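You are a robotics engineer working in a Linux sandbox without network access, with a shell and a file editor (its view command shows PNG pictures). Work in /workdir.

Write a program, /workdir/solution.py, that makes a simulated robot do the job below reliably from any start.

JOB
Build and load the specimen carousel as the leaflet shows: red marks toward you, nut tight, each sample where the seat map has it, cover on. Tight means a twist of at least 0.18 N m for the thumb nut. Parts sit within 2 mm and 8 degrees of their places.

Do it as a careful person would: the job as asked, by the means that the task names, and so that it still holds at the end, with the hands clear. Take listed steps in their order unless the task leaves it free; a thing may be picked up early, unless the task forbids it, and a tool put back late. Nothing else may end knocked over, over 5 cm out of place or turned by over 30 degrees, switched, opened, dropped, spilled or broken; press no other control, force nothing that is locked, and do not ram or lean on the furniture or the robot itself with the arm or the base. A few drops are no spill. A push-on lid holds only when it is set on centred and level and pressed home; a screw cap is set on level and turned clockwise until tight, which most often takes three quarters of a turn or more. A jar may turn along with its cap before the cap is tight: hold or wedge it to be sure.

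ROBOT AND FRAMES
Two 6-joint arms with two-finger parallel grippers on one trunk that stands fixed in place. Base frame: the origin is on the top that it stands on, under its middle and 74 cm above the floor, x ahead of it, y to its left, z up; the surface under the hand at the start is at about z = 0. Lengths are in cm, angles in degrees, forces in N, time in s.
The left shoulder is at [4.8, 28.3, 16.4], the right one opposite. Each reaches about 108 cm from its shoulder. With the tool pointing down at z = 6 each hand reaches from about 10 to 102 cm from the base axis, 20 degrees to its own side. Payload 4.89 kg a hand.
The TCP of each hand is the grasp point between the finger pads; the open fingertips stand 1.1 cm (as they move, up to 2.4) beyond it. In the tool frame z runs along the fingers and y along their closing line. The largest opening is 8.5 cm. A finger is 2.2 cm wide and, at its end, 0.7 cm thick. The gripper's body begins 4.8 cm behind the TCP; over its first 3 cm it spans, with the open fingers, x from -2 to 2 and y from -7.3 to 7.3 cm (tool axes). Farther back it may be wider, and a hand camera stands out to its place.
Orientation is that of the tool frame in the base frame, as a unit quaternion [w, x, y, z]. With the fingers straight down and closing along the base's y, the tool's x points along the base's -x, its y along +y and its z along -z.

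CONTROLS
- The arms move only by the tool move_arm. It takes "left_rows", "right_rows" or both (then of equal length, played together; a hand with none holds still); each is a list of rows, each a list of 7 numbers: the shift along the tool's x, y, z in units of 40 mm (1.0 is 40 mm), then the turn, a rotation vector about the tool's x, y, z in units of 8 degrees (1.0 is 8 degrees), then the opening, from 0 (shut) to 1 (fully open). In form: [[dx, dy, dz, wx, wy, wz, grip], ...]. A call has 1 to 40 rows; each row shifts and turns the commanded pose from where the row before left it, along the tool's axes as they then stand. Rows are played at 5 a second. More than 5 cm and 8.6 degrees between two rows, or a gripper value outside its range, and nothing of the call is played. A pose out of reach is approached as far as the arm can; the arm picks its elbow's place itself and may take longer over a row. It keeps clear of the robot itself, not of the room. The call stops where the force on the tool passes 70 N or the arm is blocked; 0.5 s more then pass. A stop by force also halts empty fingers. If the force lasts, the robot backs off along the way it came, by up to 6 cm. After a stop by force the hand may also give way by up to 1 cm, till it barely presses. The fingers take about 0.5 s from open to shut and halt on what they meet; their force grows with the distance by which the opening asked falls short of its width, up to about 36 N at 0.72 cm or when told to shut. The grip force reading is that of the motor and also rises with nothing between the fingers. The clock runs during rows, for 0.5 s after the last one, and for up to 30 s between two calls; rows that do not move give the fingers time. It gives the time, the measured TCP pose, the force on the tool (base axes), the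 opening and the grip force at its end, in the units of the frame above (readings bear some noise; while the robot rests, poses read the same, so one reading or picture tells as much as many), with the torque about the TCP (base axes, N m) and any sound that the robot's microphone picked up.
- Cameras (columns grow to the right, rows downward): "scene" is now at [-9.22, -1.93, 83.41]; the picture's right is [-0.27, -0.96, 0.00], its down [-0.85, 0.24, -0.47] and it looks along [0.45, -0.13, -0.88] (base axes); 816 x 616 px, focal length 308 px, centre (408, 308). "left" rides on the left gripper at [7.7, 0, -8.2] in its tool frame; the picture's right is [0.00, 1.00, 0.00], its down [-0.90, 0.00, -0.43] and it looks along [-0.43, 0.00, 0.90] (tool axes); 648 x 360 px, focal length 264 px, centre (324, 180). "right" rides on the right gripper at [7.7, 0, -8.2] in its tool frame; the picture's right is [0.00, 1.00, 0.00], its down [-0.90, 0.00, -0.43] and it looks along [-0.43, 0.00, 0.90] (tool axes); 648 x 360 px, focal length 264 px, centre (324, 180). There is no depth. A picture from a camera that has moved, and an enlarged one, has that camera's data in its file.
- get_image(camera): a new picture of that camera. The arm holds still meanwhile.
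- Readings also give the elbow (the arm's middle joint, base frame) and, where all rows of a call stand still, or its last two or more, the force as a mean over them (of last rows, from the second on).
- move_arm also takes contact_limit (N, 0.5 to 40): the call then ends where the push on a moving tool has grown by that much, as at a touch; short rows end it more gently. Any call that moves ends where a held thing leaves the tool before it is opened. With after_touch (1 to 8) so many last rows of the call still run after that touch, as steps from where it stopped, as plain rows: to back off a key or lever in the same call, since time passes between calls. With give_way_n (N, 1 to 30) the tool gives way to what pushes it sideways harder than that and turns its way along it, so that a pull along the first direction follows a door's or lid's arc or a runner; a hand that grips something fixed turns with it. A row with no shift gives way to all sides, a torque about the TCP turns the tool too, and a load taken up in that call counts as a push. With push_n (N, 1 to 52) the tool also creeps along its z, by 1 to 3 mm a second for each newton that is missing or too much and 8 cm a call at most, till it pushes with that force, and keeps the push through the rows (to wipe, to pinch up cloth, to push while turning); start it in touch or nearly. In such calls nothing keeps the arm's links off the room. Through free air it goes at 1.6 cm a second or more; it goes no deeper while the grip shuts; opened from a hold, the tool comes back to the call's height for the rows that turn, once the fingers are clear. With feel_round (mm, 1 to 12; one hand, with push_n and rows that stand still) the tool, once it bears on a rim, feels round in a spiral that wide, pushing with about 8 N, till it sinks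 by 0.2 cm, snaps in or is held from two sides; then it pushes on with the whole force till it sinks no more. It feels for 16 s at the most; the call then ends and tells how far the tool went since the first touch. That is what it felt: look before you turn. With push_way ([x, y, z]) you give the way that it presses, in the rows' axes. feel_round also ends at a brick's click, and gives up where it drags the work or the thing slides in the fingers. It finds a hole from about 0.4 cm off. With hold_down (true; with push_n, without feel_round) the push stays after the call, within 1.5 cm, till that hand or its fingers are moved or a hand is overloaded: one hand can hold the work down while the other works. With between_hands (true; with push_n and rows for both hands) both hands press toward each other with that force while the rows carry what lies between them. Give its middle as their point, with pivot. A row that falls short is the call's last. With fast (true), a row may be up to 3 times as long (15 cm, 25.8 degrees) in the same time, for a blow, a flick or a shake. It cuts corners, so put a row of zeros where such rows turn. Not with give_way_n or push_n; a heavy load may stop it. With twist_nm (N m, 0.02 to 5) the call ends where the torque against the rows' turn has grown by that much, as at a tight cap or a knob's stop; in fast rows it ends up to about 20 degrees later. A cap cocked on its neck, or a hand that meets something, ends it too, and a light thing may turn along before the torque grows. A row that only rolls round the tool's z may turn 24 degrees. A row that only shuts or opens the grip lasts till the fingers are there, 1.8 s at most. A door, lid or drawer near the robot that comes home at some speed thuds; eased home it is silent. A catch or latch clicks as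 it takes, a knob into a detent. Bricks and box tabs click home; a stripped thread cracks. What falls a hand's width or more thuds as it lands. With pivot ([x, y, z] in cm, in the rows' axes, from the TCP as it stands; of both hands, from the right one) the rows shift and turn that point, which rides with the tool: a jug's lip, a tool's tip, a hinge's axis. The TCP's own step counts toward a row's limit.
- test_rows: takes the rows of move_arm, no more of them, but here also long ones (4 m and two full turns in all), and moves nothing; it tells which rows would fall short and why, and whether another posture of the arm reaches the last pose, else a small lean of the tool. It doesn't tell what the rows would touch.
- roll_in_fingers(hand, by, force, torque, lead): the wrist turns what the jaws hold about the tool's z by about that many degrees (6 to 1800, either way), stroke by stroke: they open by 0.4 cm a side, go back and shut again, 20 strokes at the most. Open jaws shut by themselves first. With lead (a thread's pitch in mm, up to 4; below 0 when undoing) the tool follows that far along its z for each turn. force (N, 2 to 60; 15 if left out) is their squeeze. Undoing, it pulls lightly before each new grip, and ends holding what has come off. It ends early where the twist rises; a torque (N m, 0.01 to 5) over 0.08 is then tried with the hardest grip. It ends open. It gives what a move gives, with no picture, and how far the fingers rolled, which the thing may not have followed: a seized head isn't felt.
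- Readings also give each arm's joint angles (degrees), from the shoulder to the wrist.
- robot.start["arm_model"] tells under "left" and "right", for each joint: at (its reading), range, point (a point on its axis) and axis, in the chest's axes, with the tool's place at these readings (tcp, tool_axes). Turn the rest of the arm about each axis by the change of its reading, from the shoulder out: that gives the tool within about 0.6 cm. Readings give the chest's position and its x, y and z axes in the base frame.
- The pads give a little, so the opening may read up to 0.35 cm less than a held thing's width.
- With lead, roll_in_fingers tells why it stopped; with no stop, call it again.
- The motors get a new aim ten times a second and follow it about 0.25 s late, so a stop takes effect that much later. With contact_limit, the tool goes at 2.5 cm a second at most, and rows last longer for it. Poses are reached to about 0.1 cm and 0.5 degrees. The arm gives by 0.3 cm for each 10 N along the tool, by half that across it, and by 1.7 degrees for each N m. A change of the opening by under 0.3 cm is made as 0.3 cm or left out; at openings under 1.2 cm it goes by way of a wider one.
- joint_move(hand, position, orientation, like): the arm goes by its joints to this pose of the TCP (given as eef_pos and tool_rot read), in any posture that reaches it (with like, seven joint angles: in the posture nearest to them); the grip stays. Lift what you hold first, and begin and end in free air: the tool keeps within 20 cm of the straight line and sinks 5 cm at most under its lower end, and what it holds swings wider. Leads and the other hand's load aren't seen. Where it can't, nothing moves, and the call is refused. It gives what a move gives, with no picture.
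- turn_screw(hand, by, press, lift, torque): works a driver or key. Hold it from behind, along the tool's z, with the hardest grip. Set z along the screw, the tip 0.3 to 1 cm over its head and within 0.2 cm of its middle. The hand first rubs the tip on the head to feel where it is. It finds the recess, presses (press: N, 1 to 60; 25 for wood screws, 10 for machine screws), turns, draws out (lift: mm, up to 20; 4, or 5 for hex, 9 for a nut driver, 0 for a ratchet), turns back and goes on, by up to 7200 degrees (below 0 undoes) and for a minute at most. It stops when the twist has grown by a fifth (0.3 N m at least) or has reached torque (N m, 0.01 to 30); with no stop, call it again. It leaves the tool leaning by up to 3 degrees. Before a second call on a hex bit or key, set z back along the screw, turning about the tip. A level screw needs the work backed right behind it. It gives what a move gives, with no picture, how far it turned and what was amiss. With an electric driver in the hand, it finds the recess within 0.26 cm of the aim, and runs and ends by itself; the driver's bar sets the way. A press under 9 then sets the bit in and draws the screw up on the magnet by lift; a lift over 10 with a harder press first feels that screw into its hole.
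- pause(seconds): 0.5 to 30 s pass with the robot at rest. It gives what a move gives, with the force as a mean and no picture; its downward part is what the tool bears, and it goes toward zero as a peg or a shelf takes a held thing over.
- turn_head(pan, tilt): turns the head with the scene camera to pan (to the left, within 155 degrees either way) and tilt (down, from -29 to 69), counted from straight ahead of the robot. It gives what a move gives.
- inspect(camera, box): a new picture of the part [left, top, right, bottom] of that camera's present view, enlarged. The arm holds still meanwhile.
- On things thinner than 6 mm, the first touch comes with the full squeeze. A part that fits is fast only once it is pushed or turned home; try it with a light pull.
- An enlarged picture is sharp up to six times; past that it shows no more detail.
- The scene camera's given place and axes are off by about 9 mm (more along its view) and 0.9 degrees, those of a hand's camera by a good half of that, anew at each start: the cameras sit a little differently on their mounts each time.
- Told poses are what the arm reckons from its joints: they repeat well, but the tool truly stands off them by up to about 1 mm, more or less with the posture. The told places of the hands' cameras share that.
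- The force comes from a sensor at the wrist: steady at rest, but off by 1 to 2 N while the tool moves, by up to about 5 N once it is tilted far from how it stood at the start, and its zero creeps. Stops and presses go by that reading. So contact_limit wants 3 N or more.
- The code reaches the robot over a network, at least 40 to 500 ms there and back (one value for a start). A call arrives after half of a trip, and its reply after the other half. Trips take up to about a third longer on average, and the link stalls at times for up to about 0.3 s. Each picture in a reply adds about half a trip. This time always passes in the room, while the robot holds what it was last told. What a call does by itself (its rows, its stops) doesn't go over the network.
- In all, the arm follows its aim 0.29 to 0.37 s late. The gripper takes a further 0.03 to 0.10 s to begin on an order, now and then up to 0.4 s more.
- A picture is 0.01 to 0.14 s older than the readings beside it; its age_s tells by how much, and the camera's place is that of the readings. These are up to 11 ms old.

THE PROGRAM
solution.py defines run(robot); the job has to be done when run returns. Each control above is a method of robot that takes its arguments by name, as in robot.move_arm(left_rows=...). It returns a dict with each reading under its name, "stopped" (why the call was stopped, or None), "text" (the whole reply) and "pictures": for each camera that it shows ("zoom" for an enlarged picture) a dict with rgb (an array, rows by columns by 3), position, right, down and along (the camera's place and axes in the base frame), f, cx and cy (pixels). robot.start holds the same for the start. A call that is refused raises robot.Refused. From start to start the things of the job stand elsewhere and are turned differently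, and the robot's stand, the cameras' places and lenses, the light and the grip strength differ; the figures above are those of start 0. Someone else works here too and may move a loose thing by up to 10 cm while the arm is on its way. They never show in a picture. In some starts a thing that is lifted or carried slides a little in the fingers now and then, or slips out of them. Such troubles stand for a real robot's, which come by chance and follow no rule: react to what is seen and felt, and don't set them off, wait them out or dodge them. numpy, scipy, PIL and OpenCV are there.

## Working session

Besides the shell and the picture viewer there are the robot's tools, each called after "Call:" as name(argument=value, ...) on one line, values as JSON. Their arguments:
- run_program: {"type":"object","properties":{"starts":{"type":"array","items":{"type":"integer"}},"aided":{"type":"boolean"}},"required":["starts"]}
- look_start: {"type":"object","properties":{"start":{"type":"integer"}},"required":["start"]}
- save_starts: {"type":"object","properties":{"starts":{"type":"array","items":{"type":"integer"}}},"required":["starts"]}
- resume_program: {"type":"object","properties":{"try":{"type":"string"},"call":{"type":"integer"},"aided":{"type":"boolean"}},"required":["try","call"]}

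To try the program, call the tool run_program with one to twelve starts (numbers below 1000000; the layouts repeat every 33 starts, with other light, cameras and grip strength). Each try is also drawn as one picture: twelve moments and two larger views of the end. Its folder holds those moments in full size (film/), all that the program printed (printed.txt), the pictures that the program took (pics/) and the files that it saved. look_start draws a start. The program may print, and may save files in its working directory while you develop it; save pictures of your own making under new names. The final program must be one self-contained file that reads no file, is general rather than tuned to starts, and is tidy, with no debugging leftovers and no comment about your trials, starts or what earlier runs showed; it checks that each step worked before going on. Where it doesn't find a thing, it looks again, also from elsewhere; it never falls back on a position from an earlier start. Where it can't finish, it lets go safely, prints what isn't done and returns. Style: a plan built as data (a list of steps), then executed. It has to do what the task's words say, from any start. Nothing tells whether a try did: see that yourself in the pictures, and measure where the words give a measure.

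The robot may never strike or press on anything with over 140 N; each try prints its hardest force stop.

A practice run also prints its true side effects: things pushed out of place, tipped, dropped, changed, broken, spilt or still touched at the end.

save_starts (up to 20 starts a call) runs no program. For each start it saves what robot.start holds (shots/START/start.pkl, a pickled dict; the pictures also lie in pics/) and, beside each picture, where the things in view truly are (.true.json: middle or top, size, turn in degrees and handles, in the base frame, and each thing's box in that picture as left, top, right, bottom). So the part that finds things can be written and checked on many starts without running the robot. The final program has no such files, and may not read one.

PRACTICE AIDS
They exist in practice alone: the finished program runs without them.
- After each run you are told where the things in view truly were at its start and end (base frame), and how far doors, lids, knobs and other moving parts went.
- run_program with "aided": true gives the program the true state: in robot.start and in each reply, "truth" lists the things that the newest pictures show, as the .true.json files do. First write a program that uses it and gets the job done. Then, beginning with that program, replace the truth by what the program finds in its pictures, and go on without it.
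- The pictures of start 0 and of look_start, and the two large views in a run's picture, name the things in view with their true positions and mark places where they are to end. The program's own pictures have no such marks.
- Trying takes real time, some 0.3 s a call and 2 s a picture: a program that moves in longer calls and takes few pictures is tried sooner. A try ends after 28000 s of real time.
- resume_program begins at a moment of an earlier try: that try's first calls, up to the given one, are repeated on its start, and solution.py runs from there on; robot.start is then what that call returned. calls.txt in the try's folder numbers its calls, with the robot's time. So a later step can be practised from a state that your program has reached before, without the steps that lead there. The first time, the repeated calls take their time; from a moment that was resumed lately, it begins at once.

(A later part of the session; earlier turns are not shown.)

```bash
cd /workdir; cat src/40_arm.py src/45_route.py src/50_hand.py src/55_cell.py
```

```text
# ---------------------------------------------------------------- the arms and the room round them
# The left arm is the mirror image of the right one. Joints: pan, lift, elbow and three of the wrist.

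SHOULDER = np.array([6.0, -42.0, 16.4])
UPPER_ARM, FOREARM, WRIST_OFFSET, WRIST_LINK, HAND_LENGTH = 42.5, 39.2, 13.4, 10.0, 24.2
JOINT_LOW = np.array([-166, -90, 10, -60, 25, -170])
JOINT_HIGH = np.array([166, 105, 157.5, 265, 155, 170])
MIRROR = {"right": np.eye(4), "left": np.diag([1.0, -1.0, 1.0, 1.0])}
FULL_OPENING = 8.5
GRIPPER_BODY = np.array([[0, 0, -10, 4.1], [0, 0, -14, 4.3], [8, 0, -9.6, 2.4], [5, 0, -11.5, 2.3], [-4.3, 0, -10, 2.6],
                         *([0, y, -7, 2.2] for y in (-5.1, -2, 2, 5.1))])


def tool_down(yaw, pitch=0.0):
    """Fingers down, the camera on the side opposite yaw; pitch swings the fingers toward yaw."""
    return turn(UP, yaw) @ turn([0, 1, 0], 180 - pitch)


def finger_length(opening):
    """How far the fingertips stand beyond the TCP."""
    return float(np.interp(opening, [1.3, 2.1, 3.0, 4.2, 6.0, 8.5], [2.45, 2.43, 2.36, 2.24, 1.88, 1.12]))


def joints_for(side, pose):
    """The joint angles that bring the tool to the pose, or None."""
    pose = MIRROR[side] @ pose @ MIRROR[side]
    along = pose[:3, 2]
    wrist = pose[:3, 3] - HAND_LENGTH * along - SHOULDER
    radius = math.hypot(*wrist[:2])
    if radius < WRIST_OFFSET + 1:
        return None
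    pan = wrap(heading(wrist) - math.degrees(math.asin(WRIST_OFFSET / radius)))
    out, across = bearing(pan), bearing(pan + 90)
    link = unit(np.cross(along, across))
    far, high = (wrist - WRIST_LINK * link) @ out, (wrist - WRIST_LINK * link)[2]
    bend = (far ** 2 + high ** 2 - UPPER_ARM ** 2 - FOREARM ** 2) / (2 * UPPER_ARM * FOREARM)
    if abs(bend) > 1:
        return None
    elbow = math.acos(bend)
    lift = math.atan2(far, high) - math.atan2(FOREARM * math.sin(elbow), UPPER_ARM + FOREARM * bend)
    nod = wrap(math.degrees(lift + elbow - math.atan2(link @ out, link[2]))) + 90
    swivel = math.acos(np.clip(along @ across, -1, 1))
    roll = math.atan2(-pose[:3, 0] @ np.cross(along, link), -pose[:3, 0] @ link)
    joints = np.array([pan, math.degrees(lift), math.degrees(elbow), nod, math.degrees(swivel), math.degrees(roll)])
    return joints if np.all((joints >= JOINT_LOW) & (joints <= JOINT_HIGH)) else None


def balls(start, end, radius, count):
    return np.c_[np.linspace(start, end, count), np.full(count, radius)]


def arm_at(side, joints):
    """The tool's pose, and balls (x, y, z, radius) that fill the upper arm, the forearm and the wrist."""
    out, across = bearing(joints[0]), bearing(joints[0] + 90)
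    lift, bend, nod, swivel, roll = np.radians(joints[1:])

    def leaning(angle):
        return math.sin(angle) * out + math.cos(angle) * UP

    elbow = SHOULDER + UPPER_ARM * leaning(lift)
    wrist = elbow + FOREARM * leaning(lift + bend)
    link = leaning(lift + bend - nod + math.pi / 2)
    knuckle = wrist + WRIST_OFFSET * across + WRIST_LINK * link
    along = math.cos(swivel) * across + math.sin(swivel) * np.cross(across, link)
    front = -math.cos(roll) * link - math.sin(roll) * np.cross(along, link)
    pose = pose_of(knuckle + HAND_LENGTH * along, np.c_[front, np.cross(along, front), along])
    upper = np.vstack([balls(SHOULDER - 14 * UP, SHOULDER, 7.0, 4), balls(SHOULDER, SHOULDER + 15 * across, 6.4, 4),
                       balls(SHOULDER + 13.8 * across, elbow + 13.8 * across, 5.2, 10),
                       balls(elbow + 15 * across, elbow, 6.2, 3)])
    fore = balls(elbow + 0.7 * across, wrist + 0.7 * across, 4.3, 11)
    inner = wrist + WRIST_OFFSET * across
    outer = np.vstack([balls(wrist - 2 * across, inner, 4.3, 4), balls(inner - 2 * link, knuckle, 4.3, 4),
                       balls(knuckle - 2 * along, knuckle + 10 * along, 4.3, 4)])
    mirror = MIRROR[side]
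    return mirror @ pose @ mirror, upper @ mirror, fore @ mirror, outer @ mirror


@cache
def finger_balls(opening):
    """Balls that fill both fingers, in the tool's frame."""
    tip, half = finger_length(opening), opening / 2
    finger = [[x, half + out, tip, 0] for x in (-1.1, 1.1) for out in (0, 0.68)]
    finger += [[x, half + 0.35, tip - 0.37, 0.37] for x in (-0.75, -0.25, 0.25, 0.75)]
    finger += [[x, half + 0.66, tip - z, 0.7] for x in (-0.42, 0.42) for z in (1.3, 2.2, 3.1)]
    finger += [[0, half + 1.5, tip - 4.8, 1.5], [0, 3.6 + 0.5 * half, -4.6, 1.8]]
    return np.vstack([finger, finger @ MIRROR["left"]])


def hand_balls(opening):
    return np.vstack([finger_balls(opening), GRIPPER_BODY])


def placed_balls(pose, local):
    return np.c_[place(pose, local[:, :3]), local[:, 3]]


def grown(spheres, by):
    return np.c_[spheres[:, :3], spheres[:, 3] + by]


def lowest_of(pose, local):
    return float(np.min(place(pose, local[:, :3])[:, 2] - local[:, 3]))


def ball_gap(one, other):
    return float(np.min(cdist(one[:, :3], other[:, :3]) - one[:, 3:] - other[:, 3]))


class Solid:
    """An obstacle: a box about the pose, grown round its upright edges by radius."""

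    def __init__(self, pose, half, radius=0.0):
        self.pose, self.back, self.half, self.radius = pose, inverse(pose), np.array(half, float), radius
        self.top = pose[2, 3] + np.abs(pose[2, :3]) @ self.half + radius * math.hypot(*pose[2, :2])

    @classmethod
    def standing(cls, pose, low, high, half=(0, 0), radius=0.0):
        return cls(pose @ pose_of(UP * (low + high) / 2), [*half, (high - low) / 2], radius)

    def distance(self, points):
        x, y, z = (np.abs(place(self.back, points)) - self.half).T
        flat = np.hypot(np.maximum(x, 0), np.maximum(y, 0)) + np.minimum(np.maximum(x, y), 0) - self.radius
        return np.hypot(np.maximum(flat, 0), np.maximum(z, 0)) + np.minimum(np.maximum(flat, z), 0)

    def blocker(self, grown=0.0):
        spokes = circle(1, 12) @ turn(UP, 15)[:2, :2]
        outline = spokes * (self.radius + 1e-3) + np.sign(spokes) * self.half[:2]
        return Convex.prism(outline if self.radius else rectangle(*self.half[:2]), -self.half[2], self.half[2]).placed(
            self.pose, grown)


def solid_gaps(solids, spheres):
    """How far each ball is from the nearest solid."""
    return np.min([solid.distance(spheres[:, :3]) for solid in solids], axis=0) - spheres[:, 3]


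def clearances(solids, poses, local):
    """The gap that the balls leave at each pose. Solids that lie wholly below them don't count."""
    poses = np.array(poses)
    points = np.einsum("nij,mj->nmi", poses[:, :3, :3], local[:, :3]) + poses[:, None, :3, 3]
    lowest, least = np.min(points[..., 2] - local[:, 3], 1), np.full(len(poses), 3.0)
    reach = np.max(np.linalg.norm(local[:, :3], axis=1) + local[:, 3])
    for solid in solids:
        near = (solid.top > lowest - 0.03) & (solid.distance(poses[:, :3, 3]) < reach + 3)
        if near.any():
            gaps = solid.distance(points[near].reshape(-1, 3)).reshape(near.sum(), -1) - local[:, 3]
            least[near] = np.minimum(least[near], gaps.min(1))
    return least


TABLE = Solid.standing(np.eye(4), -20, 0, (200, 200))
MAST = [Solid.standing(np.eye(4), 0, 4.4, radius=5.0), Solid.standing(np.eye(4), 0, 9, radius=4.2),
        Solid.standing(pose_of([-2, 0, 0]), 9, 11, (8.8, 2.0), 0.5),
        Solid.standing(pose_of([-1, 0, 10], turn([0, 1, 0], -13.3)), 0, 25, radius=2.7),
        Solid.standing(pose_of([-7.5, 0, 0]), 30, 72, (2, 0), 2.8),
        Solid.standing(pose_of([-10, 0, 0]), 70, 90, radius=9)]
BOUNDS = [Solid.standing(pose_of(middle), -20, 200, half)
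          for middle, half in (((0, 130, 0), (200, 50)), ((0, -130, 0), (200, 50)), ((-90, 0, 0), (50, 200)))]
# ---------------------------------------------------------------- routes
# A path is a list of tool poses, one row apart.

CRUISING_LEVELS = (6, 8.5, 11, 14, 19, 25, 31, 39, 47)
UPPER_ARM_MARGINS = [0.7] * 3 + [-0.6] * 5 + [0.7] * 5    # its tube is slimmer than its ends


def paced(leg, shift=4.4, swing=7.8):
    """The poses along leg(0..1), a row apart and gentle at both ends."""
    marks = np.linspace(0, 1, 17)
    fine = [leg(mark) for mark in marks]
    effort = np.cumsum([0] + [
        max(np.linalg.norm(b[:3, 3] - a[:3, 3]) / shift, np.linalg.norm(turn_vector(a[:3, :3].T @ b[:3, :3])) / swing)
        for a, b in zip(fine, fine[1:])])
    if effort[-1] < 1e-3:
        return []
    shares = np.ones(math.ceil(effort[-1]) + 1)
    shares[[0, -1]] = 0.5
    return [leg(mark) for mark in np.interp(np.cumsum(shares) / shares.sum() * effort[-1], effort, marks)]


def straight(start, end, shift=4.4, swing=7.8):
    way, turning = end[:3, 3] - start[:3, 3], turn_vector(end[:3, :3] @ start[:3, :3].T)
    return paced(lambda t: pose_of(start[:3, 3] + t * way, turn(turning, t) @ start[:3, :3]), shift, swing)


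def sweep(side, start, end):
    """The path along which every joint turns evenly, or None."""
    first, last = joints_for(side, start), joints_for(side, end)
    if first is None or last is None:
        return None
    return paced(lambda t: arm_at(side, first + t * (last - first))[0])


class Space:
    """What one arm has to keep clear of: solids, the other arm and itself. The bulk is what it bears, as balls."""

    def __init__(self, side, bulk, solids, other):
        self.side, self.bulk, self.solids, self.other = side, bulk, solids, other

    def arm_balls(self, poses):
        postures = [(pose, joints_for(self.side, pose)) for pose in poses]
        return np.vstack([placed_balls(pose, self.bulk) for pose in poses]
                         + [link for _, joints in postures if joints is not None for link in arm_at(self.side, joints)[1:]])

    def rooms(self, poses):
        """The smallest gap that each pose leaves; the links need more of it than the hand."""
        spheres, least = [], np.full(len(poses), -np.inf)
        for index, pose in enumerate(poses):
            joints = joints_for(self.side, pose)
            if joints is not None:
                _, upper, fore, wrist = arm_at(self.side, joints)
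                hand = placed_balls(pose, self.bulk)
                spheres.append(np.vstack([hand, grown(upper[8:], UPPER_ARM_MARGINS), grown(np.vstack([fore, wrist]), 0.7)]))
                hand = grown(hand, np.where(hand[:, 3] > 0, 0, -1.7))
                least[index] = min(ball_gap(upper, np.vstack([wrist[4:], hand])) - 2.2, ball_gap(fore, hand) - 2.2,
                                   ball_gap(self.other, np.vstack([upper, fore, wrist, hand])) - 2.5)
        if spheres:
            reached = np.isfinite(least)
            gaps = solid_gaps(self.solids, np.vstack(spheres)).reshape(len(spheres), -1)
            least[reached] = np.minimum(least[reached], gaps.min(1))
        return least

    def room(self, poses):
        return float(self.rooms(poses).min())

    def routes(self, start, goal):
        """Paths from start to goal that keep clear, the simplest first. They may be tight only near their ends."""
        ends = [(start[:3, 3], self.room([start]) - 0.15), (goal[:3, 3], max(0.0, self.room([goal])) - 0.15)]

        def clear(path):
            return path is not None and all(
                room >= min(1.5, *(least + 0.25 * gap(pose[:3, 3], point) for point, least in ends))
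                for pose, room in zip(path, self.rooms(path)))

        outs, ins = self.exits(start, clear), self.exits(goal, clear)
        for stops in self.detours(outs, ins, clear) if outs and ins else ():
            legs = [sweep(self.side, a, b) for a, b in zip(stops, stops[1:])]
            yield sum([straight(start, stops[0]), *legs, straight(stops[-1], goal)], [])

    def exits(self, pose, clear):
        """Poses at the cruising levels that are in straight reach: upward if possible, else aslant."""
        rises = np.maximum(0, np.subtract(CRUISING_LEVELS, lowest_of(pose, self.bulk)))
        for way in (UP, -pose[:3, 2], *(UP + 0.6 * bearing(angle) for angle in range(0, 360, 45))):
            found = list(takewhile(lambda end: clear(straight(pose, end)),
                                   (shifted(pose, way * rise / way[2]) for rise in rises)))
            if found:
                return found
        return []

    def detours(self, outs, ins, clear):
        """Stops that are clear sweeps apart: first on one level, then by way of random postures."""
        for first, last in zip_longest(outs, ins):
            stops = outs[-1] if first is None else first, ins[-1] if last is None else last
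            if clear(sweep(self.side, *stops)):
                yield stops
        dice, trees = np.random.default_rng(1), [[[pose] for pose in outs], [[pose] for pose in ins]]
        first, last = (joints_for(self.side, poses[0]) for poses in (outs, ins))
        for _ in range(200 if first is not None and last is not None else 0):
            via = first + dice.uniform() * (last - first) + dice.normal(0, [25, 0, 0, 0, 0, 40])
            via[1:3] = dice.uniform(-35, 40), dice.uniform(35, 120)
            via[3:5] = via[1] + via[2], 90
            pose, linked = arm_at(self.side, via)[0], []
            for tree in trees if clear([pose]) and lowest_of(pose, self.bulk) > 12 else ():
                branch = min(tree, key=lambda stops: dice.uniform(1, 2) * np.linalg.norm(stops[-1] - pose))
                if clear(sweep(self.side, branch[-1], pose)):
                    tree.append(branch + [pose])
                    linked.append(tree[-1])
            if len(linked) == 2:
                yield linked[0] + linked[1][-2::-1]
# ---------------------------------------------------------------- one hand

class Trouble(Exception):
    """A step didn't work out."""


class Hand:
    """One arm with its gripper and its camera."""

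    def __init__(self, robot, side):
        self.robot, self.side = robot, side
        self.read(robot.start)
        self.opening = min(self.width, FULL_OPENING)
        picture = self.robot.start["pictures"].get(side) or robot.get_image(camera=side)["pictures"][side]
        self.lens = picture
        self.camera = inverse(self.pose) @ View(picture).told
        self.mount, self.cast = np.eye(4), np.ones(3)
        self.held, self.hold = None, None

    def read(self, reply):
        side = self.side
        rotation = Rotation.from_quat(np.roll(reply[f"{side}_tool_rot"], -1)).as_matrix()
        self.pose = pose_of(reply[f"{side}_eef_pos"], rotation)
        self.joints = np.delete(reply[f"{side}_joint angles"], 2)
        self.width = reply[f"{side}_width"]
        self.force = np.array(reply[f"{side}_wrist_force"], float)
        self.torque = np.array(reply[f"{side}_ft_torque"], float)
        self.stopped = reply.get("stopped")
        return reply

    def rows(self, path):
        grip = float(np.clip(self.opening / FULL_OPENING, 0, 1))
        steps = [inverse(a) @ b for a, b in zip([self.pose] + path, path)]
        return [[*map(float, step[:3, 3] / 4), *map(float, turn_vector(step[:3, :3]) / 8), grip] for step in steps]

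    def send(self, rows, **options):
        return self.read(self.robot.move_arm(**{f"{self.side}_rows": rows}, **options))

    def can_follow(self, path):
        stride = math.ceil(len(path) / 39)
        rows = self.rows(path[::-1][::stride][::-1])
        return not any("fall short" in key for key in self.robot.test_rows(**{f"{self.side}_rows": rows}))

    def follow(self, path, **options):
        """Plays the path, and tells whether the tool came to its end."""
        if not path:
            return True
        rows = self.rows(path)
        for first in range(0, len(rows), 40):
            self.send(rows[first:first + 40], **options)
            self.check_hold()
            if self.stopped:
                return False
        miss = inverse(self.pose) @ path[-1]
        return np.linalg.norm(miss[:3, 3]) < 1.2 and np.linalg.norm(turn_vector(miss[:3, :3])) < 4

    def move(self, goal, shift=3.0, **options):
        return self.follow(straight(self.pose, goal, shift), **options)

    def set_opening(self, opening):
        self.opening = opening
        self.send(self.rows([self.pose]))

    def press(self, force, **options):
        self.send(self.rows([self.pose] * 2), push_n=force, **options)
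        self.check_hold()

    def check_hold(self):
        if self.held and self.width < 0.7:
            raise Trouble(f"the {self.held.name} slipped out of the fingers")

    def bulk(self):
        """The gripper and what it holds, as balls in the tool's frame."""
        load = [] if self.held is None else [placed_balls(self.hold, self.held.hull)]
        return np.vstack([hand_balls(max(self.opening, self.width)), *load])

    def balls(self):
        _, *links = arm_at(self.side, self.joints)
        return np.vstack([*links, placed_balls(self.pose, self.bulk())])

    def view_from(self, pose, picture=None):
        """The picture as taken from this pose of the tool, with the gripper and the arm in the way."""
        tip, half = finger_length(self.width), self.width / 2
        view = View(self.lens if picture is None else picture)
        view.told, view.mount, view.cast = pose @ self.camera, self.mount, self.cast
        view.blockers = [Convex.prism(rectangle(x, y, (0, sign * (half + out))), low, high).placed(pose, 0.05)
                         for sign in (-1, 1) for x, y, out, low, high in (
                             (1.1, 0.36, 0.36, tip - 3.8, tip), (0.8, 0.67, 0.67, tip - 3.8, tip - 0.6),
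                             (1.9, 2.5, 2.3, -8, tip - 3.4))]
        joints = self.joints if pose is self.pose else joints_for(self.side, pose)
        view.balls = np.vstack(arm_at(self.side, joints)[1:3])
        return view

    def enlarge(self, box):
        reply = self.robot.inspect(camera=self.side, box=[int(edge) for edge in box])
        return self.view_from(self.pose, reply["pictures"]["zoom"])

    def picture(self):
        return self.view_from(self.pose, self.robot.get_image(camera=self.side)["pictures"][self.side])

    def box_round(self, points, border):
        """The smallest box of the picture's own proportions that takes in the points."""
        whole = self.view_from(self.pose)
        pixels = whole.project(points)
        spare = border * whole.scale(points.mean(0))
        low, high = np.maximum(pixels.min(0) - spare, 0), np.minimum(pixels.max(0) + spare, whole.size)
        steps = np.gcd(*whole.size)
        size = whole.size // steps * np.clip(math.ceil(np.max((high - low) / whole.size) * steps), steps // 6, steps)
        corner = np.clip(np.round((low + high - size) / 2), 0, whole.size - size)
        return [*corner, *(corner + size)]
# ---------------------------------------------------------------- both arms among the things

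PARKS = [np.array([pan, lift, elbow, lift + elbow, 90, roll], float) for lift, elbow in ((-20, 100), (-5, 35))
         for pan in (15, -10, -35, -70, -105, -135, -160) for roll in (0, 90)]


class Cell:
    """The two hands, and what is known of the table."""

    def __init__(self, robot):
        self.hands = [Hand(robot, "right"), Hand(robot, "left")]
        self.where, self.mounted, self.last_seen, self.misfits = {}, [], {}, {}
        self.dice, self.setbacks = np.random.default_rng(0), 0
        self.unknown = [Solid.standing(pose_of([70, 0, 0]), 0, 27, (44, 50))]

    def other(self, hand):
        return self.hands[hand is self.hands[0]]

    def loose(self):
        return [kind for kind in PARTS if kind in self.where and kind not in self.mounted]

    def missing(self):
        return [kind for kind in (RACK, *PARTS) if kind not in self.where]

    def lose(self, kind):
        self.last_seen[kind] = kind.middle(self.where.pop(kind))

    def doubt(self):
        """A random cost that grows with the setbacks in a step, so that no failed choice is made for ever."""
        return 0.4 * self.setbacks * self.dice.random()

    def solids(self, without=()):
        known = [solid for kind, pose in self.where.items() if kind not in without for solid in kind.solids(pose)]
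        return [TABLE, *MAST, *BOUNDS, *self.unknown, *known]

    def space(self, hand, bulk=None, without=(), parked=False):
        """With parked, only the other arm's foot counts, since the rest of it can make way."""
        other = self.other(hand).balls()
        return Space(hand.side, hand.bulk() if bulk is None else bulk, self.solids(without), other[:4] if parked else other)

    def parks(self, hand, needed, wished):
        """Poses at which the arm is clear of the needed balls and, if it may be, of the wished ones; the best first."""
        found = []
        for joints in PARKS:
            pose, *links = arm_at(hand.side, joints)
            arm = np.vstack([*links, placed_balls(pose, hand.bulk())])[4:]
            if ball_gap(arm, needed) > 2.5:
                effort = np.abs(joints - hand.joints) @ [1, 1, 1, 0, 0, 0.3]
                found.append((effort + 40 * max(0.0, 7 - ball_gap(arm, wished)), pose))
        return [pose for _, pose in sorted(found, key=lambda entry: entry[0])]

    def drive(self, hand, goal):
        """Takes the first clear route that the arm can follow; False if there is none."""
        for path in islice(self.space(hand).routes(hand.pose, goal), 6):
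            if not path or hand.can_follow(path):
                if not hand.follow(path):
                    raise Trouble(f"the {hand.side} arm was stopped on its way")
                return True
        return False

    def reach(self, hand, goal, ahead=()):
        """Brings the tool to the goal, with the other arm clear of the way and of the poses ahead; False if it can't."""
        other, space = self.other(hand), self.space(hand, parked=True)
        path = next(space.routes(hand.pose, goal), None)
        if path is None:
            return False
        needed, wished = (space.arm_balls([hand.pose, *poses, *ahead]) for poses in ([goal], path))
        if ball_gap(other.balls(), wished) > 6:
            return self.drive(hand, goal)
        return any(self.drive(other, park) and self.drive(hand, goal) for park in self.parks(other, needed, wished)[:5])

    def travel(self, hand, goal, ahead=()):
        if not self.reach(hand, goal, ahead):
            raise Trouble(f"no clear way for the {hand.side} arm")

    def furnished(self, hand, view):
        """The view with the other arm, the mast and the boards in the way."""
        tall = MAST + [solid for board in BOARDS if board in self.where for solid in board.solids(self.where[board])]
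        view = view.behind([solid.blocker(0.3) for solid in tall])
        view.balls = np.vstack([view.balls, self.other(hand).balls()])
        return view

    def look_at(self, hand, points, border=0.5):
        return self.furnished(hand, hand.enlarge(hand.box_round(np.atleast_2d(points), border)))

    def viewpoints(self, points, distance, hands, taken):
        """Hands and poses from which the points show, the best first; eyes taken before are avoided."""
        middle, found = points.mean(0), []
        for hand in hands:
            space = self.space(hand, parked=True)
            for yaw, pitch in product(range(0, 360, 30), (0, 18, -18)):
                turned = pose_of(rotation=tool_down(yaw, pitch))
                pose = shifted(turned, middle - place(turned @ hand.camera, distance * unit([0, -0.12, 1])))
                if space.room([pose]) < 1.5:
                    continue
                view = self.furnished(hand, hand.view_from(pose))
                view.balls = np.vstack([view.balls[:-len(hand.balls())], space.other])
                alike = max((unit(eye - middle) @ unit(view.eye - middle) for eye in taken), default=0.0)
                effort = np.abs(joints_for(hand.side, pose) - hand.joints) @ [1, 1, 1, 0, 0, 0.5]
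                merit = view.resolves(points).mean() - 3 * max(0.0, alike - 0.82) - effort / 1500 - abs(pitch) / 500
                found.append((merit, hand, pose))
        return [(hand, pose) for _, hand, pose in sorted(found, key=lambda entry: -entry[0])]

    def face(self, points, distance, hands=None, taken=()):
        """Brings a camera to where it sees the points, and tells whose it is."""
        for hand, pose in self.viewpoints(np.atleast_2d(points), distance, hands or self.hands, taken)[:6]:
            if self.reach(hand, pose):
                return hand
        raise Trouble("no camera can be brought to look there")
```

```bash
cd /workdir; cat src/70_find.py src/75_survey.py; cat dev/wrap.py
```

```text
# ---------------------------------------------------------------- finding the things

LARGE = [RACK, COVER, TURRET, SHUTTLE]
CLEAR_FIT, FAIR_FIT, SURE_FIT, WORST_FIT = 0.42, 0.5, 0.66, 2.2
TURRET_MARKS = turret_marks()


def is_flat(pose):
    return abs(pose[2, 2]) > 0.985


def settle(view, kind, pose, reach=0.15, rise=0.001):
    """The pose fitted to the view; rise is how far its height may be off."""
    swing = (0.01, 0.01, 15 if kind.period else 0.01) if is_flat(pose) else (15, 15, 15)
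    return fit(view, kind.shape, pose, reach, (1, 1, rise), swing)


def floor_at(cell, point, kind):
    """The height of what lies under the point, and whether that has holes for a sample's pin."""
    tops = [(solid.top, thing in (RACK, TURRET))
            for thing, pose in cell.where.items() if thing in (STAND, *LARGE) and thing is not kind
            for solid in thing.solids(pose) if solid.distance(np.array([[*point[:2], solid.pose[2, 3]]]))[0] < 0]
    return max(tops, default=(0.0, False))


def on_floor(cell, view, kind, pose):
    """The pose moved along the line of sight to the floor that suits its apparent size best."""
    free = settle(view, kind, pose, rise=0.7)
    sight, foot = kind.middle(free) - view.eye, kind.outside(free)[:, 2].min()
    options = []
    for level, holed in {floor_at(cell, view.eye + sight * share, kind) for share in np.linspace(0.6, 1.3, 36)}:
        for sunk in (0.0, 0.8) if holed and kind.is_sample and tilt_of(free) < 5 else (0.0,):
            slid = shifted(free, sight * (level - sunk - foot) / sight[2])
            supported = abs(floor_at(cell, kind.middle(slid), kind)[0] - level) < 0.05
            options.append((abs(level - sunk - foot) + 0.8 * (not supported) - 0.3 * sunk, slid))
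    return settle(view, kind, min(options, key=lambda option: option[0])[1], 0.08)


def indexed(view, turret):
    """The turret's pose, turned by whole seats till its marks are where the picture has them."""
    return max(spun(turret, 36), key=lambda turned: agreement(view, TURRET_MARKS, turned, 0.04))


def recognise(cell, view, kind, point, reach):
    """The pose in which the view shows such a thing near the point, if it shows one at all."""
    floor = max(0.0, point[2] - kind.height / 2)
    rough = [search(view, kind.shape, [kind.laid(rotation, point, floor) for rotation in rotations], reach, 0.08)
             for rotations in kind.rests]
    pose = max((settle(view, kind, pose, 0.2, 0.3 if kind in SMALL else 0.001) for pose in rough),
               key=lambda pose: evidence(view, kind.shape, pose))
    return on_floor(cell, view, kind, pose) if kind in SMALL else indexed(view, pose) if kind is TURRET else pose


def colour_of(view, kind, pose):
    """The colour of a small thing's top, or of a sample's crystal; None where that is hidden."""
    rings = ((0.45, SAMPLE_TOP), (0.45, SAMPLE_TOP - 0.4)) if kind.is_sample else ((0.8, kind.height),)
    points = place(pose, np.vstack([np.c_[circle(radius, 16), np.full(16, z)] for radius, z in rings]))
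    shown = view.behind(kind.shape.blockers(pose, 0.08)[:2] * kind.is_sample).shows(points)
    return np.median(view.colours(points[shown], 1.5), axis=0) / view.cast if shown.sum() >= 6 else None


def colour_misfit(colour, kind):
    """About 1 where the colour is as far from the kind's own as the light can make it. Metal may be bright or dark."""
    if colour is None:
        return 0.6
    both = np.array([colour, kind.colour], float)
    levels = both.max(1) + 20
    seen, own = both @ np.exp(2j * np.pi * np.arange(3) / 3) / levels
    hue, shade = np.angle(seen / own) * math.sqrt(abs(seen * own)), math.log(levels[0] / levels[1])
    return math.hypot(hue / 0.12, (abs(seen) - abs(own)) / 0.25, shade / (1.1 if kind in (CUP, SLEEVE) else 0.55))


def shows_hole(view, pose):
    """Whether a sample's top is dark in the middle, as the cup's is; None where the top doesn't show."""
    inner, outer = (place(pose, np.c_[circle(radius, 12), np.full(12, SAMPLE_TOP)]) for radius in (0.1, 0.45))
    if unit(view.eye - inner[0]) @ pose[:3, 2] < 0.35 or not view.shows(inner).all():
        return None
    return bool(np.median(view.colours(inner)) < 0.65 * np.median(view.colours(outer)))


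class Finding:
    """A small thing in a view: for each kind that it might be, its pose and how badly it would fit."""

    def __init__(self, cell, view, point, reach):
        shapes = {kind.shape: kind for kind in SMALL}
        poses = {shape: recognise(cell, view, kind, point, reach) for shape, kind in shapes.items()}
        weights = {shape: evidence(view, shape, pose) for shape, pose in poses.items()}
        best = max(weights, key=weights.get)
        self.clarity, self.middle = agreement(view, best, poses[best]), shapes[best].middle(poses[best])
        colour = colour_of(view, shapes[best], poses[best])
        hole = shows_hole(view, poses[best]) if shapes[best].is_sample else None
        self.poses = {kind: poses[kind.shape] for kind in SMALL}
        self.misfits = {kind: 0.5 * (weights[best] - weights[kind.shape]) + 6 * max(0.0, 0.6 - self.clarity)
                        + colour_misfit(colour, kind) + 1.2 * (hole is (kind is not CUP)) for kind in SMALL}


def sure_ones(findings):
    return [finding for finding in findings if finding.clarity > SURE_FIT]


def names_for(cell, findings):
    """Names the findings and the known loose things anew, no name twice: for each kind its pose and its misfits."""
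    kinds = [kind for kind in SMALL if kind not in cell.mounted]
    things = [(finding.poses, finding.misfits, None) for finding in findings]
    things += [(dict.fromkeys(kinds, cell.where[kind]), cell.misfits[kind], kind) for kind in kinds if kind in cell.where]
    table = np.array([[misfits[kind] - 0.2 * (kind is name) + 0.3 * (name is not None) for _, misfits, name in things]
                      for kind in kinds]).reshape(len(kinds), len(things))
    return {kinds[row]: (things[column][0][kinds[row]], things[column][1])
            for row, column in zip(*linear_sum_assignment(np.minimum(table, WORST_FIT))) if table[row, column] < WORST_FIT}


def take_note(cell, findings):
    named = names_for(cell, findings)
    for kind in cell.loose():
        if kind in SMALL:
            cell.lose(kind)
    for kind, (pose, misfits) in named.items():
        cell.where[kind], cell.misfits[kind] = pose, misfits


def sight_large(cell, hand, plan, kinds):
    for kind in kinds:
        for score, point in plan.spots(kind.shape, 180 * (kind in (RACK, SHUTTLE)), 0.0, 2):
            outside = kind.hull[:, :3] + point * [1, 1, 0]
            if score > 0.17 and kind not in cell.where and plan.view.shows(outside).mean() > 0.6:
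                view = cell.look_at(hand, grid(point, [kind.radius] * 2, kind.radius, point[2]).reshape(-1, 3))
                pose = recognise(cell, view, kind, point, 0.8)
                if agreement(view, kind.shape, pose) > CLEAR_FIT:
                    cell.where[kind] = pose
                    plan.erase(kind.shape, pose)


def sight_small(cell, hand, plan, findings):
    """Enlarges whatever small thing the plan shows anew, and adds it to the findings."""
    view = plan.view
    spots = plan.spots(SMALL_THING, 0, 0.0, 14)
    for kind in (STAND, COVER) if cell.mounted[:3] != PARTS[:3] else (TURRET, COVER):
        if kind in cell.where:
            spots += [spot for spot in plan.spots(SMALL_THING, 0, cell.where[kind][2, 3] + 3.5 * (kind is not TURRET), 14)
                      if gap(spot[1], cell.where[kind][:3, 3]) < 6]
    for score, point in sorted(spots, key=lambda spot: -spot[0]):
        known = [kind.middle(pose) for kind, pose in cell.where.items() if kind in SMALL]
        known = np.array([view.eye + 99 * UP, *known, *(finding.middle for finding in sure_ones(findings))])
        beside = segment_gaps(known, view.eye, 1.5 * point - 0.5 * view.eye).min() < 1.5
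        if score > 0.2 and not beside and view.resolves(point + np.c_[circle(1.2, 6), np.zeros(6)]).all():
            finding = Finding(cell, cell.look_at(hand, point, 2.0), point - 0.6 * UP, 1.2)
            if finding.clarity > FAIR_FIT and view.shows(finding.middle)[0] and cdist([finding.middle], known).min() > 1.4:
                alike = [other for other in findings if gap(other.middle, finding.middle) < 1.4]
                findings[:] = [other for other in findings if other not in alike]
                findings.append(max([finding, *alike], key=lambda other: other.clarity))


def explore(cell, around, spread):
    """Looks over the table from place after place, the likeliest first, till nothing is missing."""
    stand = cell.where[STAND]
    area = work_area(stand, 2).reshape(-1, 3) + UP
    area = area[solid_gaps(cell.solids(), np.c_[area + 2 * UP, np.zeros(len(area))] + [0, 0, 4.5, 0]) > 0]
    belief = (1 + np.sum(((area - around)[:, :2] / spread) ** 2, 1)) ** -2.0
    nearness = np.exp(-0.5 * (cdist(area, area) / 14) ** 2)
    dice, findings, eyes = np.random.default_rng(cell.setbacks), [], []
    for _ in range(20):
        patch = belief * nearness[np.argmax(nearness @ belief)]
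        points = area[dice.choice(len(area), 120, p=patch / patch.sum())]
        hand = cell.face(points, 34, taken=[eye for eye in eyes if gap(eye, points.mean(0)) < 25])
        view = cell.furnished(hand, hand.picture())
        plan = Plan(view, work_area(stand, PLAN_STEP))
        for kind in set(cell.where) - set(BOARDS):
            plan.erase(kind.shape, cell.where[kind])
        sight_large(cell, hand, plan, [kind for kind in LARGE if kind in cell.missing()])
        if set(cell.missing()) & set(SMALL):
            sight_small(cell, hand, plan, findings)
        if not set(cell.missing()) - set(SMALL) and not set(SMALL) - {*cell.mounted, *names_for(cell, sure_ones(findings))}:
            findings = sure_ones(findings)
            break
        eyes.append(view.eye)
        belief *= np.where(view.resolves(area), 0.08, 1 - 0.4 * patch / patch.max())
    take_note(cell, findings)
    if cell.missing():
        raise Trouble("not to be found: " + ", ".join(kind.name for kind in cell.missing()))
# ---------------------------------------------------------------- getting to know the table

LOOKOUTS = [([50, -22, 50], 90), ([35, -22, 50], 90), ([65, -22, 45], 90)]
SURVEY_OPENING = 2.0


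def find_stand(cell):
    """Looks down from high up with both hands till the stand is found; gives each hand's whole and enlarged view."""
    for hand in cell.hands:
        hand.opening = SURVEY_OPENING
        hand.move(lifted(hand.pose, max(1.0, 40 - hand.pose[2, 3])), 4.4)
    for point, yaw in LOOKOUTS:
        for hand in cell.hands:
            mirror = MIRROR[hand.side]
            cell.travel(hand, mirror @ pose_of(point, tool_down(yaw, -8)) @ mirror)
        wholes = [cell.furnished(hand, hand.picture()) for hand in cell.hands]
        rough = find_plate(wholes, grid((50, 0), (45, 40), 0.5))
        views = [cell.look_at(hand, STAND.outside(rough), 1.5) for hand in cell.hands]
        fits = [(view, spot_stand(view, rough @ upright((0, 0, 0), flip))) for view in views for flip in (0, 180)]
        view, pose = max(fits, key=lambda entry: agreement(entry[0], STAND.shape, entry[1]))
        if agreement(view, STAND.shape, pose) > 0.55:
            cell.where[STAND] = upright(pose[:3, 3] * [1, 1, 0], yaw_of(pose))
            return wholes, views
    raise Trouble("the stand isn't to be seen")


def calibrate_camera(cell, hand, far_view):
    """Finds how the hand's camera sits on its mount, and its colour cast, from views of the stand."""
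    marks, views, sights, eyes = STAND.outside(cell.where[STAND]), [far_view], [], []
    while views or len(eyes) < 7:
        if not views:
            cell.face(marks, 21, [hand], eyes[-3:])
            views.append(cell.look_at(hand, marks, 1.5))
            eyes.append(views[0].eye)
        view = views.pop()
        seen = spot_stand(view, cell.where[STAND])
        if agreement(view, STAND.shape, seen) > 0.55:
            sights.append((view, seen))
        if len(sights) == 4:
            hand.mount[:], cell.where[STAND] = calibrate(sights, cell.where[STAND])
            table = table_colour(hand.picture(), cell.where[STAND])
            hand.cast[:] = np.exp(contrast(table, TABLE_COLOUR)[0])
            return
    raise Trouble("the stand doesn't show clearly enough")


def survey(cell):
    wholes, far_views = find_stand(cell)
    cell.where.update(find_boards(wholes, cell.where[STAND]))
    cell.unknown = [Solid.standing(np.eye(4), 0, 6, (200, 200)), *beyond_boards(cell.where[STAND])]
    for hand, view in zip(cell.hands, far_views):
        calibrate_camera(cell, hand, view)
    cell.where.update(find_boards(wholes, cell.where[STAND]))
    explore(cell, cell.where[STAND][:3, 3], (32, 60))
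    cell.unknown = beyond_boards(cell.where[STAND])
"""runs the built program with logging hooks"""
import sys; sys.path.insert(0,'/workdir/dev')
from aid import *
import sol,traceback
def go(robot,setup=None):
    S=dict(n=0,t=0,calls=0,cell=None)
    LOG=open('log.txt','w')
    def log(*a): print(f"[{S['t']:.0f}]",*a,file=LOG,flush=True)
    sol.print=lambda m: (log('##',m),m.startswith('Done') or print(m[:110]))
    def sv(view,tag,**extra): S['n']+=1; nm=f"v{S['n']:03d}_{tag.replace(' ','')[:12]}"; savev(view,nm,extra=dict(extra,side=S.get('side'),t=S['t'])); return nm
    def rd(r,h,reply):
        S['t']=reply.get('time_s',S['t'])
        S['reply']=reply
        if h.stopped and 'changed by as much' not in h.stopped[:400]: log('STOP',h.side,h.stopped[:170],'w',h.width)
        for k,v in reply.items():
            if 'sound' in k and v: log('SOUND',v)
    hook(sol.Hand,'read',rd)
    def cv(r,cell,hand,kind,pose,border): S['view']=r; S['cell']=cell; S['side']=hand.side
    hook(sol,'close_view',cv)
    def rel(kind,a,b):
        o=inverse(b)@spun_like(a,b,kind.period); return f"d {(a[:3,3]-b[:3,3]).round(2)} r {turn_vector(o[:3,:3]).round(1)}"
    def ms(r,cell,hand,kind,guess,lean=0):
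        nm=sv(S['view'],'m'+kind.name,kind=kind.name,guess=guess,pose=r)
        log('measure',nm,'NONE' if r is None else rel(kind,r,guess)+f" ag {agreement(S['view'],kind.shape,r):.2f}")
    hook(sol,'measure',ms)
    f_hold=sol.measure_hold
    def mh(cell,hand):
        g=hand.pose@hand.hold; k=hand.held
        try: f_hold(cell,hand)
        finally:
            p=hand.pose@hand.hold; nm=sv(S['view'],'h'+k.name,kind=k.name,guess=g,pose=p,tool=hand.pose); o=inverse(hand.pose)
            log('hold',nm,'tool-frame',rel(k,o@p,o@g),f"ag {agreement(S['view'],k.shape,p):.2f} w {hand.width}")
    sol.measure_hold=mh
    f_ex=sol.examine
    def ex(cell,hand,kind):
        g=cell.where[kind]; S['f']=None; f_ex(cell,hand,kind); p=cell.where.get(kind); nm=sv(S['view'],'e'+kind.name,kind=kind.name,guess=g,pose=p); f=S['f']
        log('examine',nm,'GONE' if p is None else rel(kind,p,g)+f" ag {agreement(S['view'],kind.shape,p):.2f} tilt {tilt_of(p):.0f}",'' if f is None else ' '.join(f'{k.name[:4]}:{m:.1f}' for k,m in sorted(f.misfits.items(),key=lambda e:e[1])[:2]))
    sol.examine=ex
    def fd(r,f,cell,view,point,reach):
        S['f']=f
        if reach>1: sv(view,'z',point=point,middle=f.middle,clarity=f.clarity,misfits={k.name:m for k,m in f.misfits.items()},poses={k.name:m for k,m in f.poses.items()})
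    hook(sol.Finding,'__init__',fd)
    hook(sol.Plan,'__init__',lambda r,p,view,cells: sv(view,'w'))
    f_pick=sol.pick
    def pk(cell,m):
        S['cell']=cell; p=cell.where[m.kind]
        log('MOVE',m.kind.name,m.hand.side,m.kind.middle(p).round(1),f"tilt {tilt_of(p):.0f} pitch {m.grip.pitch:.0f} cost {m.grip.cost:.1f} ->",m.place.onto.name if m.place.onto else m.place.pose[:3,3].round(0)); return f_pick(cell,m)
    sol.pick=pk
    hook(sol,'lower',lambda r,hand,tool,force: log(f'lower {r:.2f} xy',(hand.pose[:2,3]-tool[:2,3]).round(2),'F',hand.force))
    f_press=sol.Hand.press
    def pr(h,force,**o): a=h.pose; f_press(h,force,**o); log('PRESS',force,o,(h.pose[:3,3]-a[:3,3]).round(2),h.force)
    sol.Hand.press=pr
    f_exp=sol.explore
    def exl(cell,around,spread):
        wanted=cell.missing(); S['cell']=cell; log('explore',[k.name for k in wanted][:3],np.round(around,1)); f_exp(cell,around,spread)
        log('found',[(k.name,k.middle(cell.where[k]).round(1).tolist(),round(tilt_of(cell.where[k]))) for k in wanted if len(wanted)<4 or tilt_of(cell.where[k])>5])
    sol.explore=exl
    t0=time.process_time()
    try: (setup or sol.run)(robot)
    except Exception: print('CRASH',traceback.format_exc())
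    if S['cell']: pickle.dump({getattr(k,'name',None) or ('leaflet' if k is LEAFLET else 'seat map'):p for k,p in S['cell'].where.items()},open('where.pkl','wb'))
    print('END cpu %.0f t %.0f'%(time.process_time()-t0,S['t']))
```

```bash
cd /workdir; cat src/80_moves.py
```

```text
# ---------------------------------------------------------------- choosing a move

SPARES_TO_PICK, SPARE_TO_LET_GO = (1.1, 0.6), 0.6
HOVER, STEEPEST_LEAN, HIGHEST_DROP = 5.0, 44.0, 0.42
PITCHES = (0, -12, 12, -24, 24, -33, 33, -41, 41)
SIGHT_LINE = np.array([[7.7 * share, 0, 1.5 - (9.7 + HOVER) * share, 0.7] for share in np.linspace(0.15, 0.9, 9)])
RACK_HOLES = [(x, 4.5 * y, RACK_TOP - PIN_TOP) for x in (-2.3, 2.3) for y in range(-2, 3)]


@dataclass(eq=False)
class Grip:
    tool: np.ndarray     # the tool's pose in the part's frame
    width: float
    pitch: float = 0.0   # how far the tool leans from the part's axis
    cost: float = 0.0
    lay: float = None    # the tool's lean for laying the part on the table, where it can't be stood upright
    play: float = 0.35   # how far the width may turn out otherwise
    spare: float = 0.0   # how much wider the fingers open on their way to it

    def fingers(self, spare):
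        return np.vstack([finger_balls(self.width), finger_balls(self.width + spare)])


@dataclass(eq=False)
class Place:
    pose: np.ndarray
    floor: float         # the level that the fingertips can't pass
    onto: Kind = None    # what takes the part up; None for the table
    cost: float = 0.0


@dataclass(eq=False)
class Move:
    hand: Hand
    kind: Kind
    grip: Grip
    place: Place


def backed(tool, by):
    return tool @ pose_of([0, 0, -by])


def lean_of(tool):
    return 180 - tilt_of(tool)


def pinch(level, yaw, pitch, width, deeper=0.0, aside=0.0, cost=0.0, lay=None):
    """The grip whose fingertips reach so much deeper than the level on the part's axis."""
    rotation = tool_down(yaw, pitch)
    point = UP * level + rotation @ [aside, 0, deeper - finger_length(width)]
    return Grip(pose_of(point, rotation), width, pitch, cost + abs(aside) / 2, lay)


def standing_grips(kind, yaws):
    fit = FITS[kind]
    if kind.is_sample:
        return [pinch(fit.level, yaw, 0, fit.width, deeper, 0, cost) for yaw in yaws[0] + np.arange(0, 360, 6)
                for deeper, cost in ((0.35, 0.0), (0.13, 0.5))] + [
            pinch(fit.level, yaw, pitch, fit.width, 0.2, aside, 0.6 + abs(pitch) / 20)
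            for yaw in yaws for pitch in PITCHES for aside in (-0.5, 0, 0.5)]
    widths = {0: 5.4, 90: 4.6, 180: 5.4, 270: 4.6} if kind is SHUTTLE else dict.fromkeys(yaws, fit.width)
    return [pinch(fit.lowest + 0.22 + (1.1 - abs(pitch) / 90) * math.sin(math.radians(abs(pitch))), yaw, pitch, width,
                  0, -pitch / 90, abs(pitch) / 15) for yaw, width in widths.items() for pitch in PITCHES]


def tipping_grips(kind, tilt, yaws):
    """Grips on a thing that lies on its side or top, with which the hand can tip it over to its next rest."""
    fit, rest = FITS[kind], (110 if tilt > 140 else 43) if kind.is_sample else (100 if tilt > 140 else 15)
    return [pinch(fit.level, yaw, sign * (tilt - lean), fit.width, 0.2, aside, abs(lean - 33) / 30, sign * (tilt - lean - rest))
            for yaw in yaws for sign in (-1, 1) for lean in (24, 33, 41) for aside in (-0.7, -0.25, 0, 0.25, 0.7)]


def rough_grips(kind, pose, yaws):
    """Upright grips at any turn on a thing that lies aslant. They serve only to carry it to a freer spot."""
    width = max(FITS[kind].width, 2.2)
    point = [*kind.middle(pose)[:2], kind.outside(pose)[:, 2].min() + 0.25 + finger_length(width)]
    return [Grip(inverse(pose) @ pose_of(point, tool_down(yaw)) @ pose_of([aside, 0, 0]), width, 90, 5 + abs(aside), 0, width - 1)
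            for yaw in yaws for aside in (-0.6, 0, 0.6)]


def grips(kind, pose):
    """The grips that may serve for the part as it lies."""
    tilt, yaws = tilt_of(pose), heading(pose[2, :2]) + np.arange(0, 360, 15)
    rough = rough_grips(kind, pose, yaws) if kind in SMALL and tilt > 20 else []
    return rough + (tipping_grips(kind, tilt, yaws) if tilt > 65 else standing_grips(kind, yaws))


def joint_travel(first, last):
    return float(np.abs(first - last) @ [1, 1, 1, 0.3, 0.3, 0.5])


def arm_costs(space, *stages):
    """How awkward it is for the arm to pass through the stages, each a list of poses; infinite where it can't."""
    room = np.min([space.rooms(poses) for poses in stages], 0)
    costs = np.where(room > 0.4, np.maximum(0, 2.5 - room) / 2, np.inf)
    for index in np.flatnonzero(np.isfinite(costs)):
        joints = joints_for(space.side, stages[0][index])
        slack = np.minimum(joints - JOINT_LOW, JOINT_HIGH - joints)
        costs[index] += np.maximum(0, 1 - slack / [10, 10, 8, 15, 15, 25]).sum()
    return costs


def picks(cell, kind, without=(), beside=()):
    """The ways to take the part, as triples of a cost, a hand and a grip, the best first."""
    pose = cell.where[kind]
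    solids = cell.solids([kind, *without]) + list(beside)
    options = [grip for grip in grips(kind, pose) if lean_of(pose @ grip.tool) < STEEPEST_LEAN]
    found = []
    for width in {grip.width for grip in options}:
        group = [grip for grip in options if grip.width == width]
        tools = np.array([pose @ grip.tool for grip in group])
        wide, narrow = (np.min([clearances(solids, backed(tools, by), group[0].fingers(spare))
                                for by in (0, 1.5, 3, HOVER)], 0) for spare in SPARES_TO_PICK)
        tight = (wide < 0.3) & (narrow > wide + 0.1) & [grip.play < 0.5 for grip in group]
        for grip, spare in zip(group, np.take(SPARES_TO_PICK, tight)):
            grip.spare = spare
        room = np.where(tight, np.minimum(narrow, 0.3), wide)
        group, tools, room = list(compress(group, room > 0.12)), tools[room > 0.12], room[room > 0.12]
        if not group:
            continue
        low_view = np.maximum(0, 0.75 - tools[:, 2, :3] @ unit([7.7, 0, -10.5 - HOVER]))
        costs = [grip.cost for grip in group] + 1.5 * np.maximum(0, 0.9 - room) + 5 * low_view
        costs += [4 * max(0.0, 0.2 - lowest_of(tool, finger_balls(width))) for tool in tools]
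        costs += np.clip(0.2 - clearances(solids, tools, SIGHT_LINE), 0, 1.5)
        for hand in cell.hands:
            space = Space(hand.side, GRIPPER_BODY, solids, cell.other(hand).balls()[:4])
            totals = costs + arm_costs(space, tools, backed(tools, HOVER))
            found += [(total + joint_travel(hand.joints, joints_for(hand.side, tool)) / 600, hand, grip)
                      for total, tool, grip in zip(totals, tools, group) if np.isfinite(total)]
    return sorted(((cost + cell.doubt(), hand, grip) for cost, hand, grip in found), key=lambda entry: entry[0])


def drop_of(place, grip):
    """How far above its place the part still is when the fingertips reach the floor."""
    return max(0.0, place.floor - lowest_of(place.pose @ grip.tool, finger_balls(grip.width)))


def best_place(cell, hand, kind, grip, places, start, without=()):
    """The cost of the best of the places for this grip, and that place."""
    places = [place for place in places if lean_of(place.pose @ grip.tool) < STEEPEST_LEAN]
    drops = np.array([drop_of(place, grip) for place in places])
    if not places or drops.min() > HIGHEST_DROP:
        return np.inf, None
    solids = cell.solids([kind, *without])
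    tools = np.array([lifted(place.pose @ grip.tool, drop + 0.12) for place, drop in zip(places, drops)])
    room = clearances(solids, tools, grip.fingers(SPARE_TO_LET_GO))
    costs = [place.cost for place in places] + 4 * np.maximum(0, 0.45 - room) + 3 * np.maximum(0, drops - 0.2)
    order = []
    for index in np.flatnonzero((room > 0.1) & (drops <= HIGHEST_DROP)):
        joints = joints_for(hand.side, tools[index])
        if joints is not None:
            order.append((costs[index] + joint_travel(start, joints) / 600, index))
    space = Space(hand.side, GRIPPER_BODY, solids, cell.other(hand).balls()[:4])
    best = np.inf, None
    for cost, index in sorted(order):
        if cost > best[0] - 0.1:
            break
        tool = tools[index]
        turns = [tool @ upright((0, 0, 0), roll) for roll in (-60, 60) if kind is NUT and places[index].onto]
        cost += arm_costs(space, [tool], [lookout(kind, places[index], tool)], *zip(turns))[0]
        best = min(best, (cost, places[index]), key=lambda entry: entry[0])
    return best


def lookout(kind, place, tool):
    """Where the hand looks at its load and at the place before it sets the load down."""
    fit = FITS[kind]
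    return lifted(tool, fit.above) @ pose_of([-fit.aside, 0, 0]) if place.onto else lifted(tool, 2)


def best_move(cell, kind, places_for, without=()):
    """The cheapest way to bring the part to one of the places that its grip allows, or None."""
    least, move, tried = np.inf, None, 0
    for cost, hand, grip in picks(cell, kind, without):
        tried += move is not None
        if cost > least - 0.25 or tried > 60:
            break
        start = joints_for(hand.side, cell.where[kind] @ grip.tool)
        more, place = best_place(cell, hand, kind, grip, places_for(grip), start, without)
        if cost + more < least:
            least, move = cost + more, Move(hand, kind, grip, place)
    return move


def seats(cell, kind):
    """For a grip, the part's places on the carousel."""
    onto = FITS[kind].onto
    seat = cell.where[onto] @ inverse(onto.seat) @ kind.seat
    places = [Place(pose, seat[2, 3] + PIN_TOP * kind.is_sample, onto) for pose in spun(seat, kind.period)]
    return lambda grip: [] if abs(grip.pitch) > FITS[kind].lean else places


def free_spots(cell, kind, around):
    """Costs and points of clear places on the table, away from the stand."""
    stand = cell.where[STAND]
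    points = grid(place(stand, [3, 2.5, 0]), (18, 36), 2, 1.0).reshape(-1, 3)
    tall = [solid for solid in cell.solids([kind]) if solid.top > 0] + [Solid.standing(stand, 0, 9, radius=9)]
    room = np.minimum(solid_gaps(tall, np.c_[points, np.full(len(points), kind.radius)]),
                      cdist(points[:, :2], SHOULDER[:2] * [[1, 1], [1, -1]]).min(1) - 18 - kind.radius)
    costs = np.where(room > 1.2, 0.25 * np.maximum(0, 8 - room) + cdist(points, [around])[:, 0] / 60, np.inf)
    found = []
    while len(found) < 6 and np.isfinite(costs.min()):
        point = points[costs.argmin()]
        found.append((costs.min(), point))
        costs[np.linalg.norm(points - point, axis=1) < 7] = np.inf
    return found


def rack_places(cell, kind):
    """The free holes in the rack that the turret won't overhang."""
    others = [solid for other in cell.loose() for solid in other.solids(cell.where[other])] + [TABLE]
    places = []
    for hole in RACK_HOLES if RACK in cell.where else ():
        pose = cell.where[RACK] @ pose_of(hole)
        distance = gap(pose[:3, 3], cell.where[STAND][:3, 3])
        if distance > 12 and solid_gaps(others, np.array([[*kind.middle(pose) + 0.5 * UP, 2]]))[0] > 0:
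            places += [Place(turned, pose[2, 3] + PIN_TOP, RACK, distance / 40) for turned in spun(pose, 30)]
    return places


def asides(cell, kind, around):
    """For a grip, the places where the part can wait. An upright sample waits in the rack."""
    spots, holes = free_spots(cell, kind, around), rack_places(cell, kind)

    def places_for(grip):
        if grip.lay is None and kind.is_sample:
            return holes
        rotations = [turn(UP, yaw) if grip.lay is None else tool_down(yaw, grip.lay) @ grip.tool[:3, :3].T
                     for yaw in range(0, 360, 30)]
        return [Place(kind.laid(rotation, point, 0.0), 0.0, None, cost) for cost, point in spots for rotation in rotations]

    return places_for


def move_aside(cell, kind):
    """A move that sets the part aside, or first a loose part that hems it in; None if there is none."""
    middle = kind.middle(cell.where[kind])
    near = sorted((other for other in cell.loose() if other is not kind),
                  key=lambda other: gap(other.middle(cell.where[other]), middle) - other.radius)
    for count in range(6):
        move = best_move(cell, kind, asides(cell, kind, middle), near[:count])
        if move and count:
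            other = near[count - 1]
            move = best_move(cell, other, asides(cell, other, 2 * other.middle(cell.where[other]) - middle))
        if move:
            return move
    return None


def move_toward_seat(cell, kind):
    return best_move(cell, kind, seats(cell, kind)) or move_aside(cell, kind)


def would_be_covered(cell, kind):
    """Whether the loaded turret would keep the hands from the part."""
    stand = cell.where[STAND]
    distance = gap(kind.middle(cell.where[kind]), stand[:3, 3]) - TURRET.radius - kind.radius
    if not 1 < distance < 12:
        return distance <= 1
    carousel = Solid.standing(stand, TURRET_LEVEL, NUT.seat[2, 3] + NUT_TOP, radius=TURRET.radius)
    before, after = (min((cost for cost, *_ in picks(cell, kind, cell.loose(), beside)), default=9.0)
                     for beside in ((), [carousel]))
    return after > before + 0.8
```

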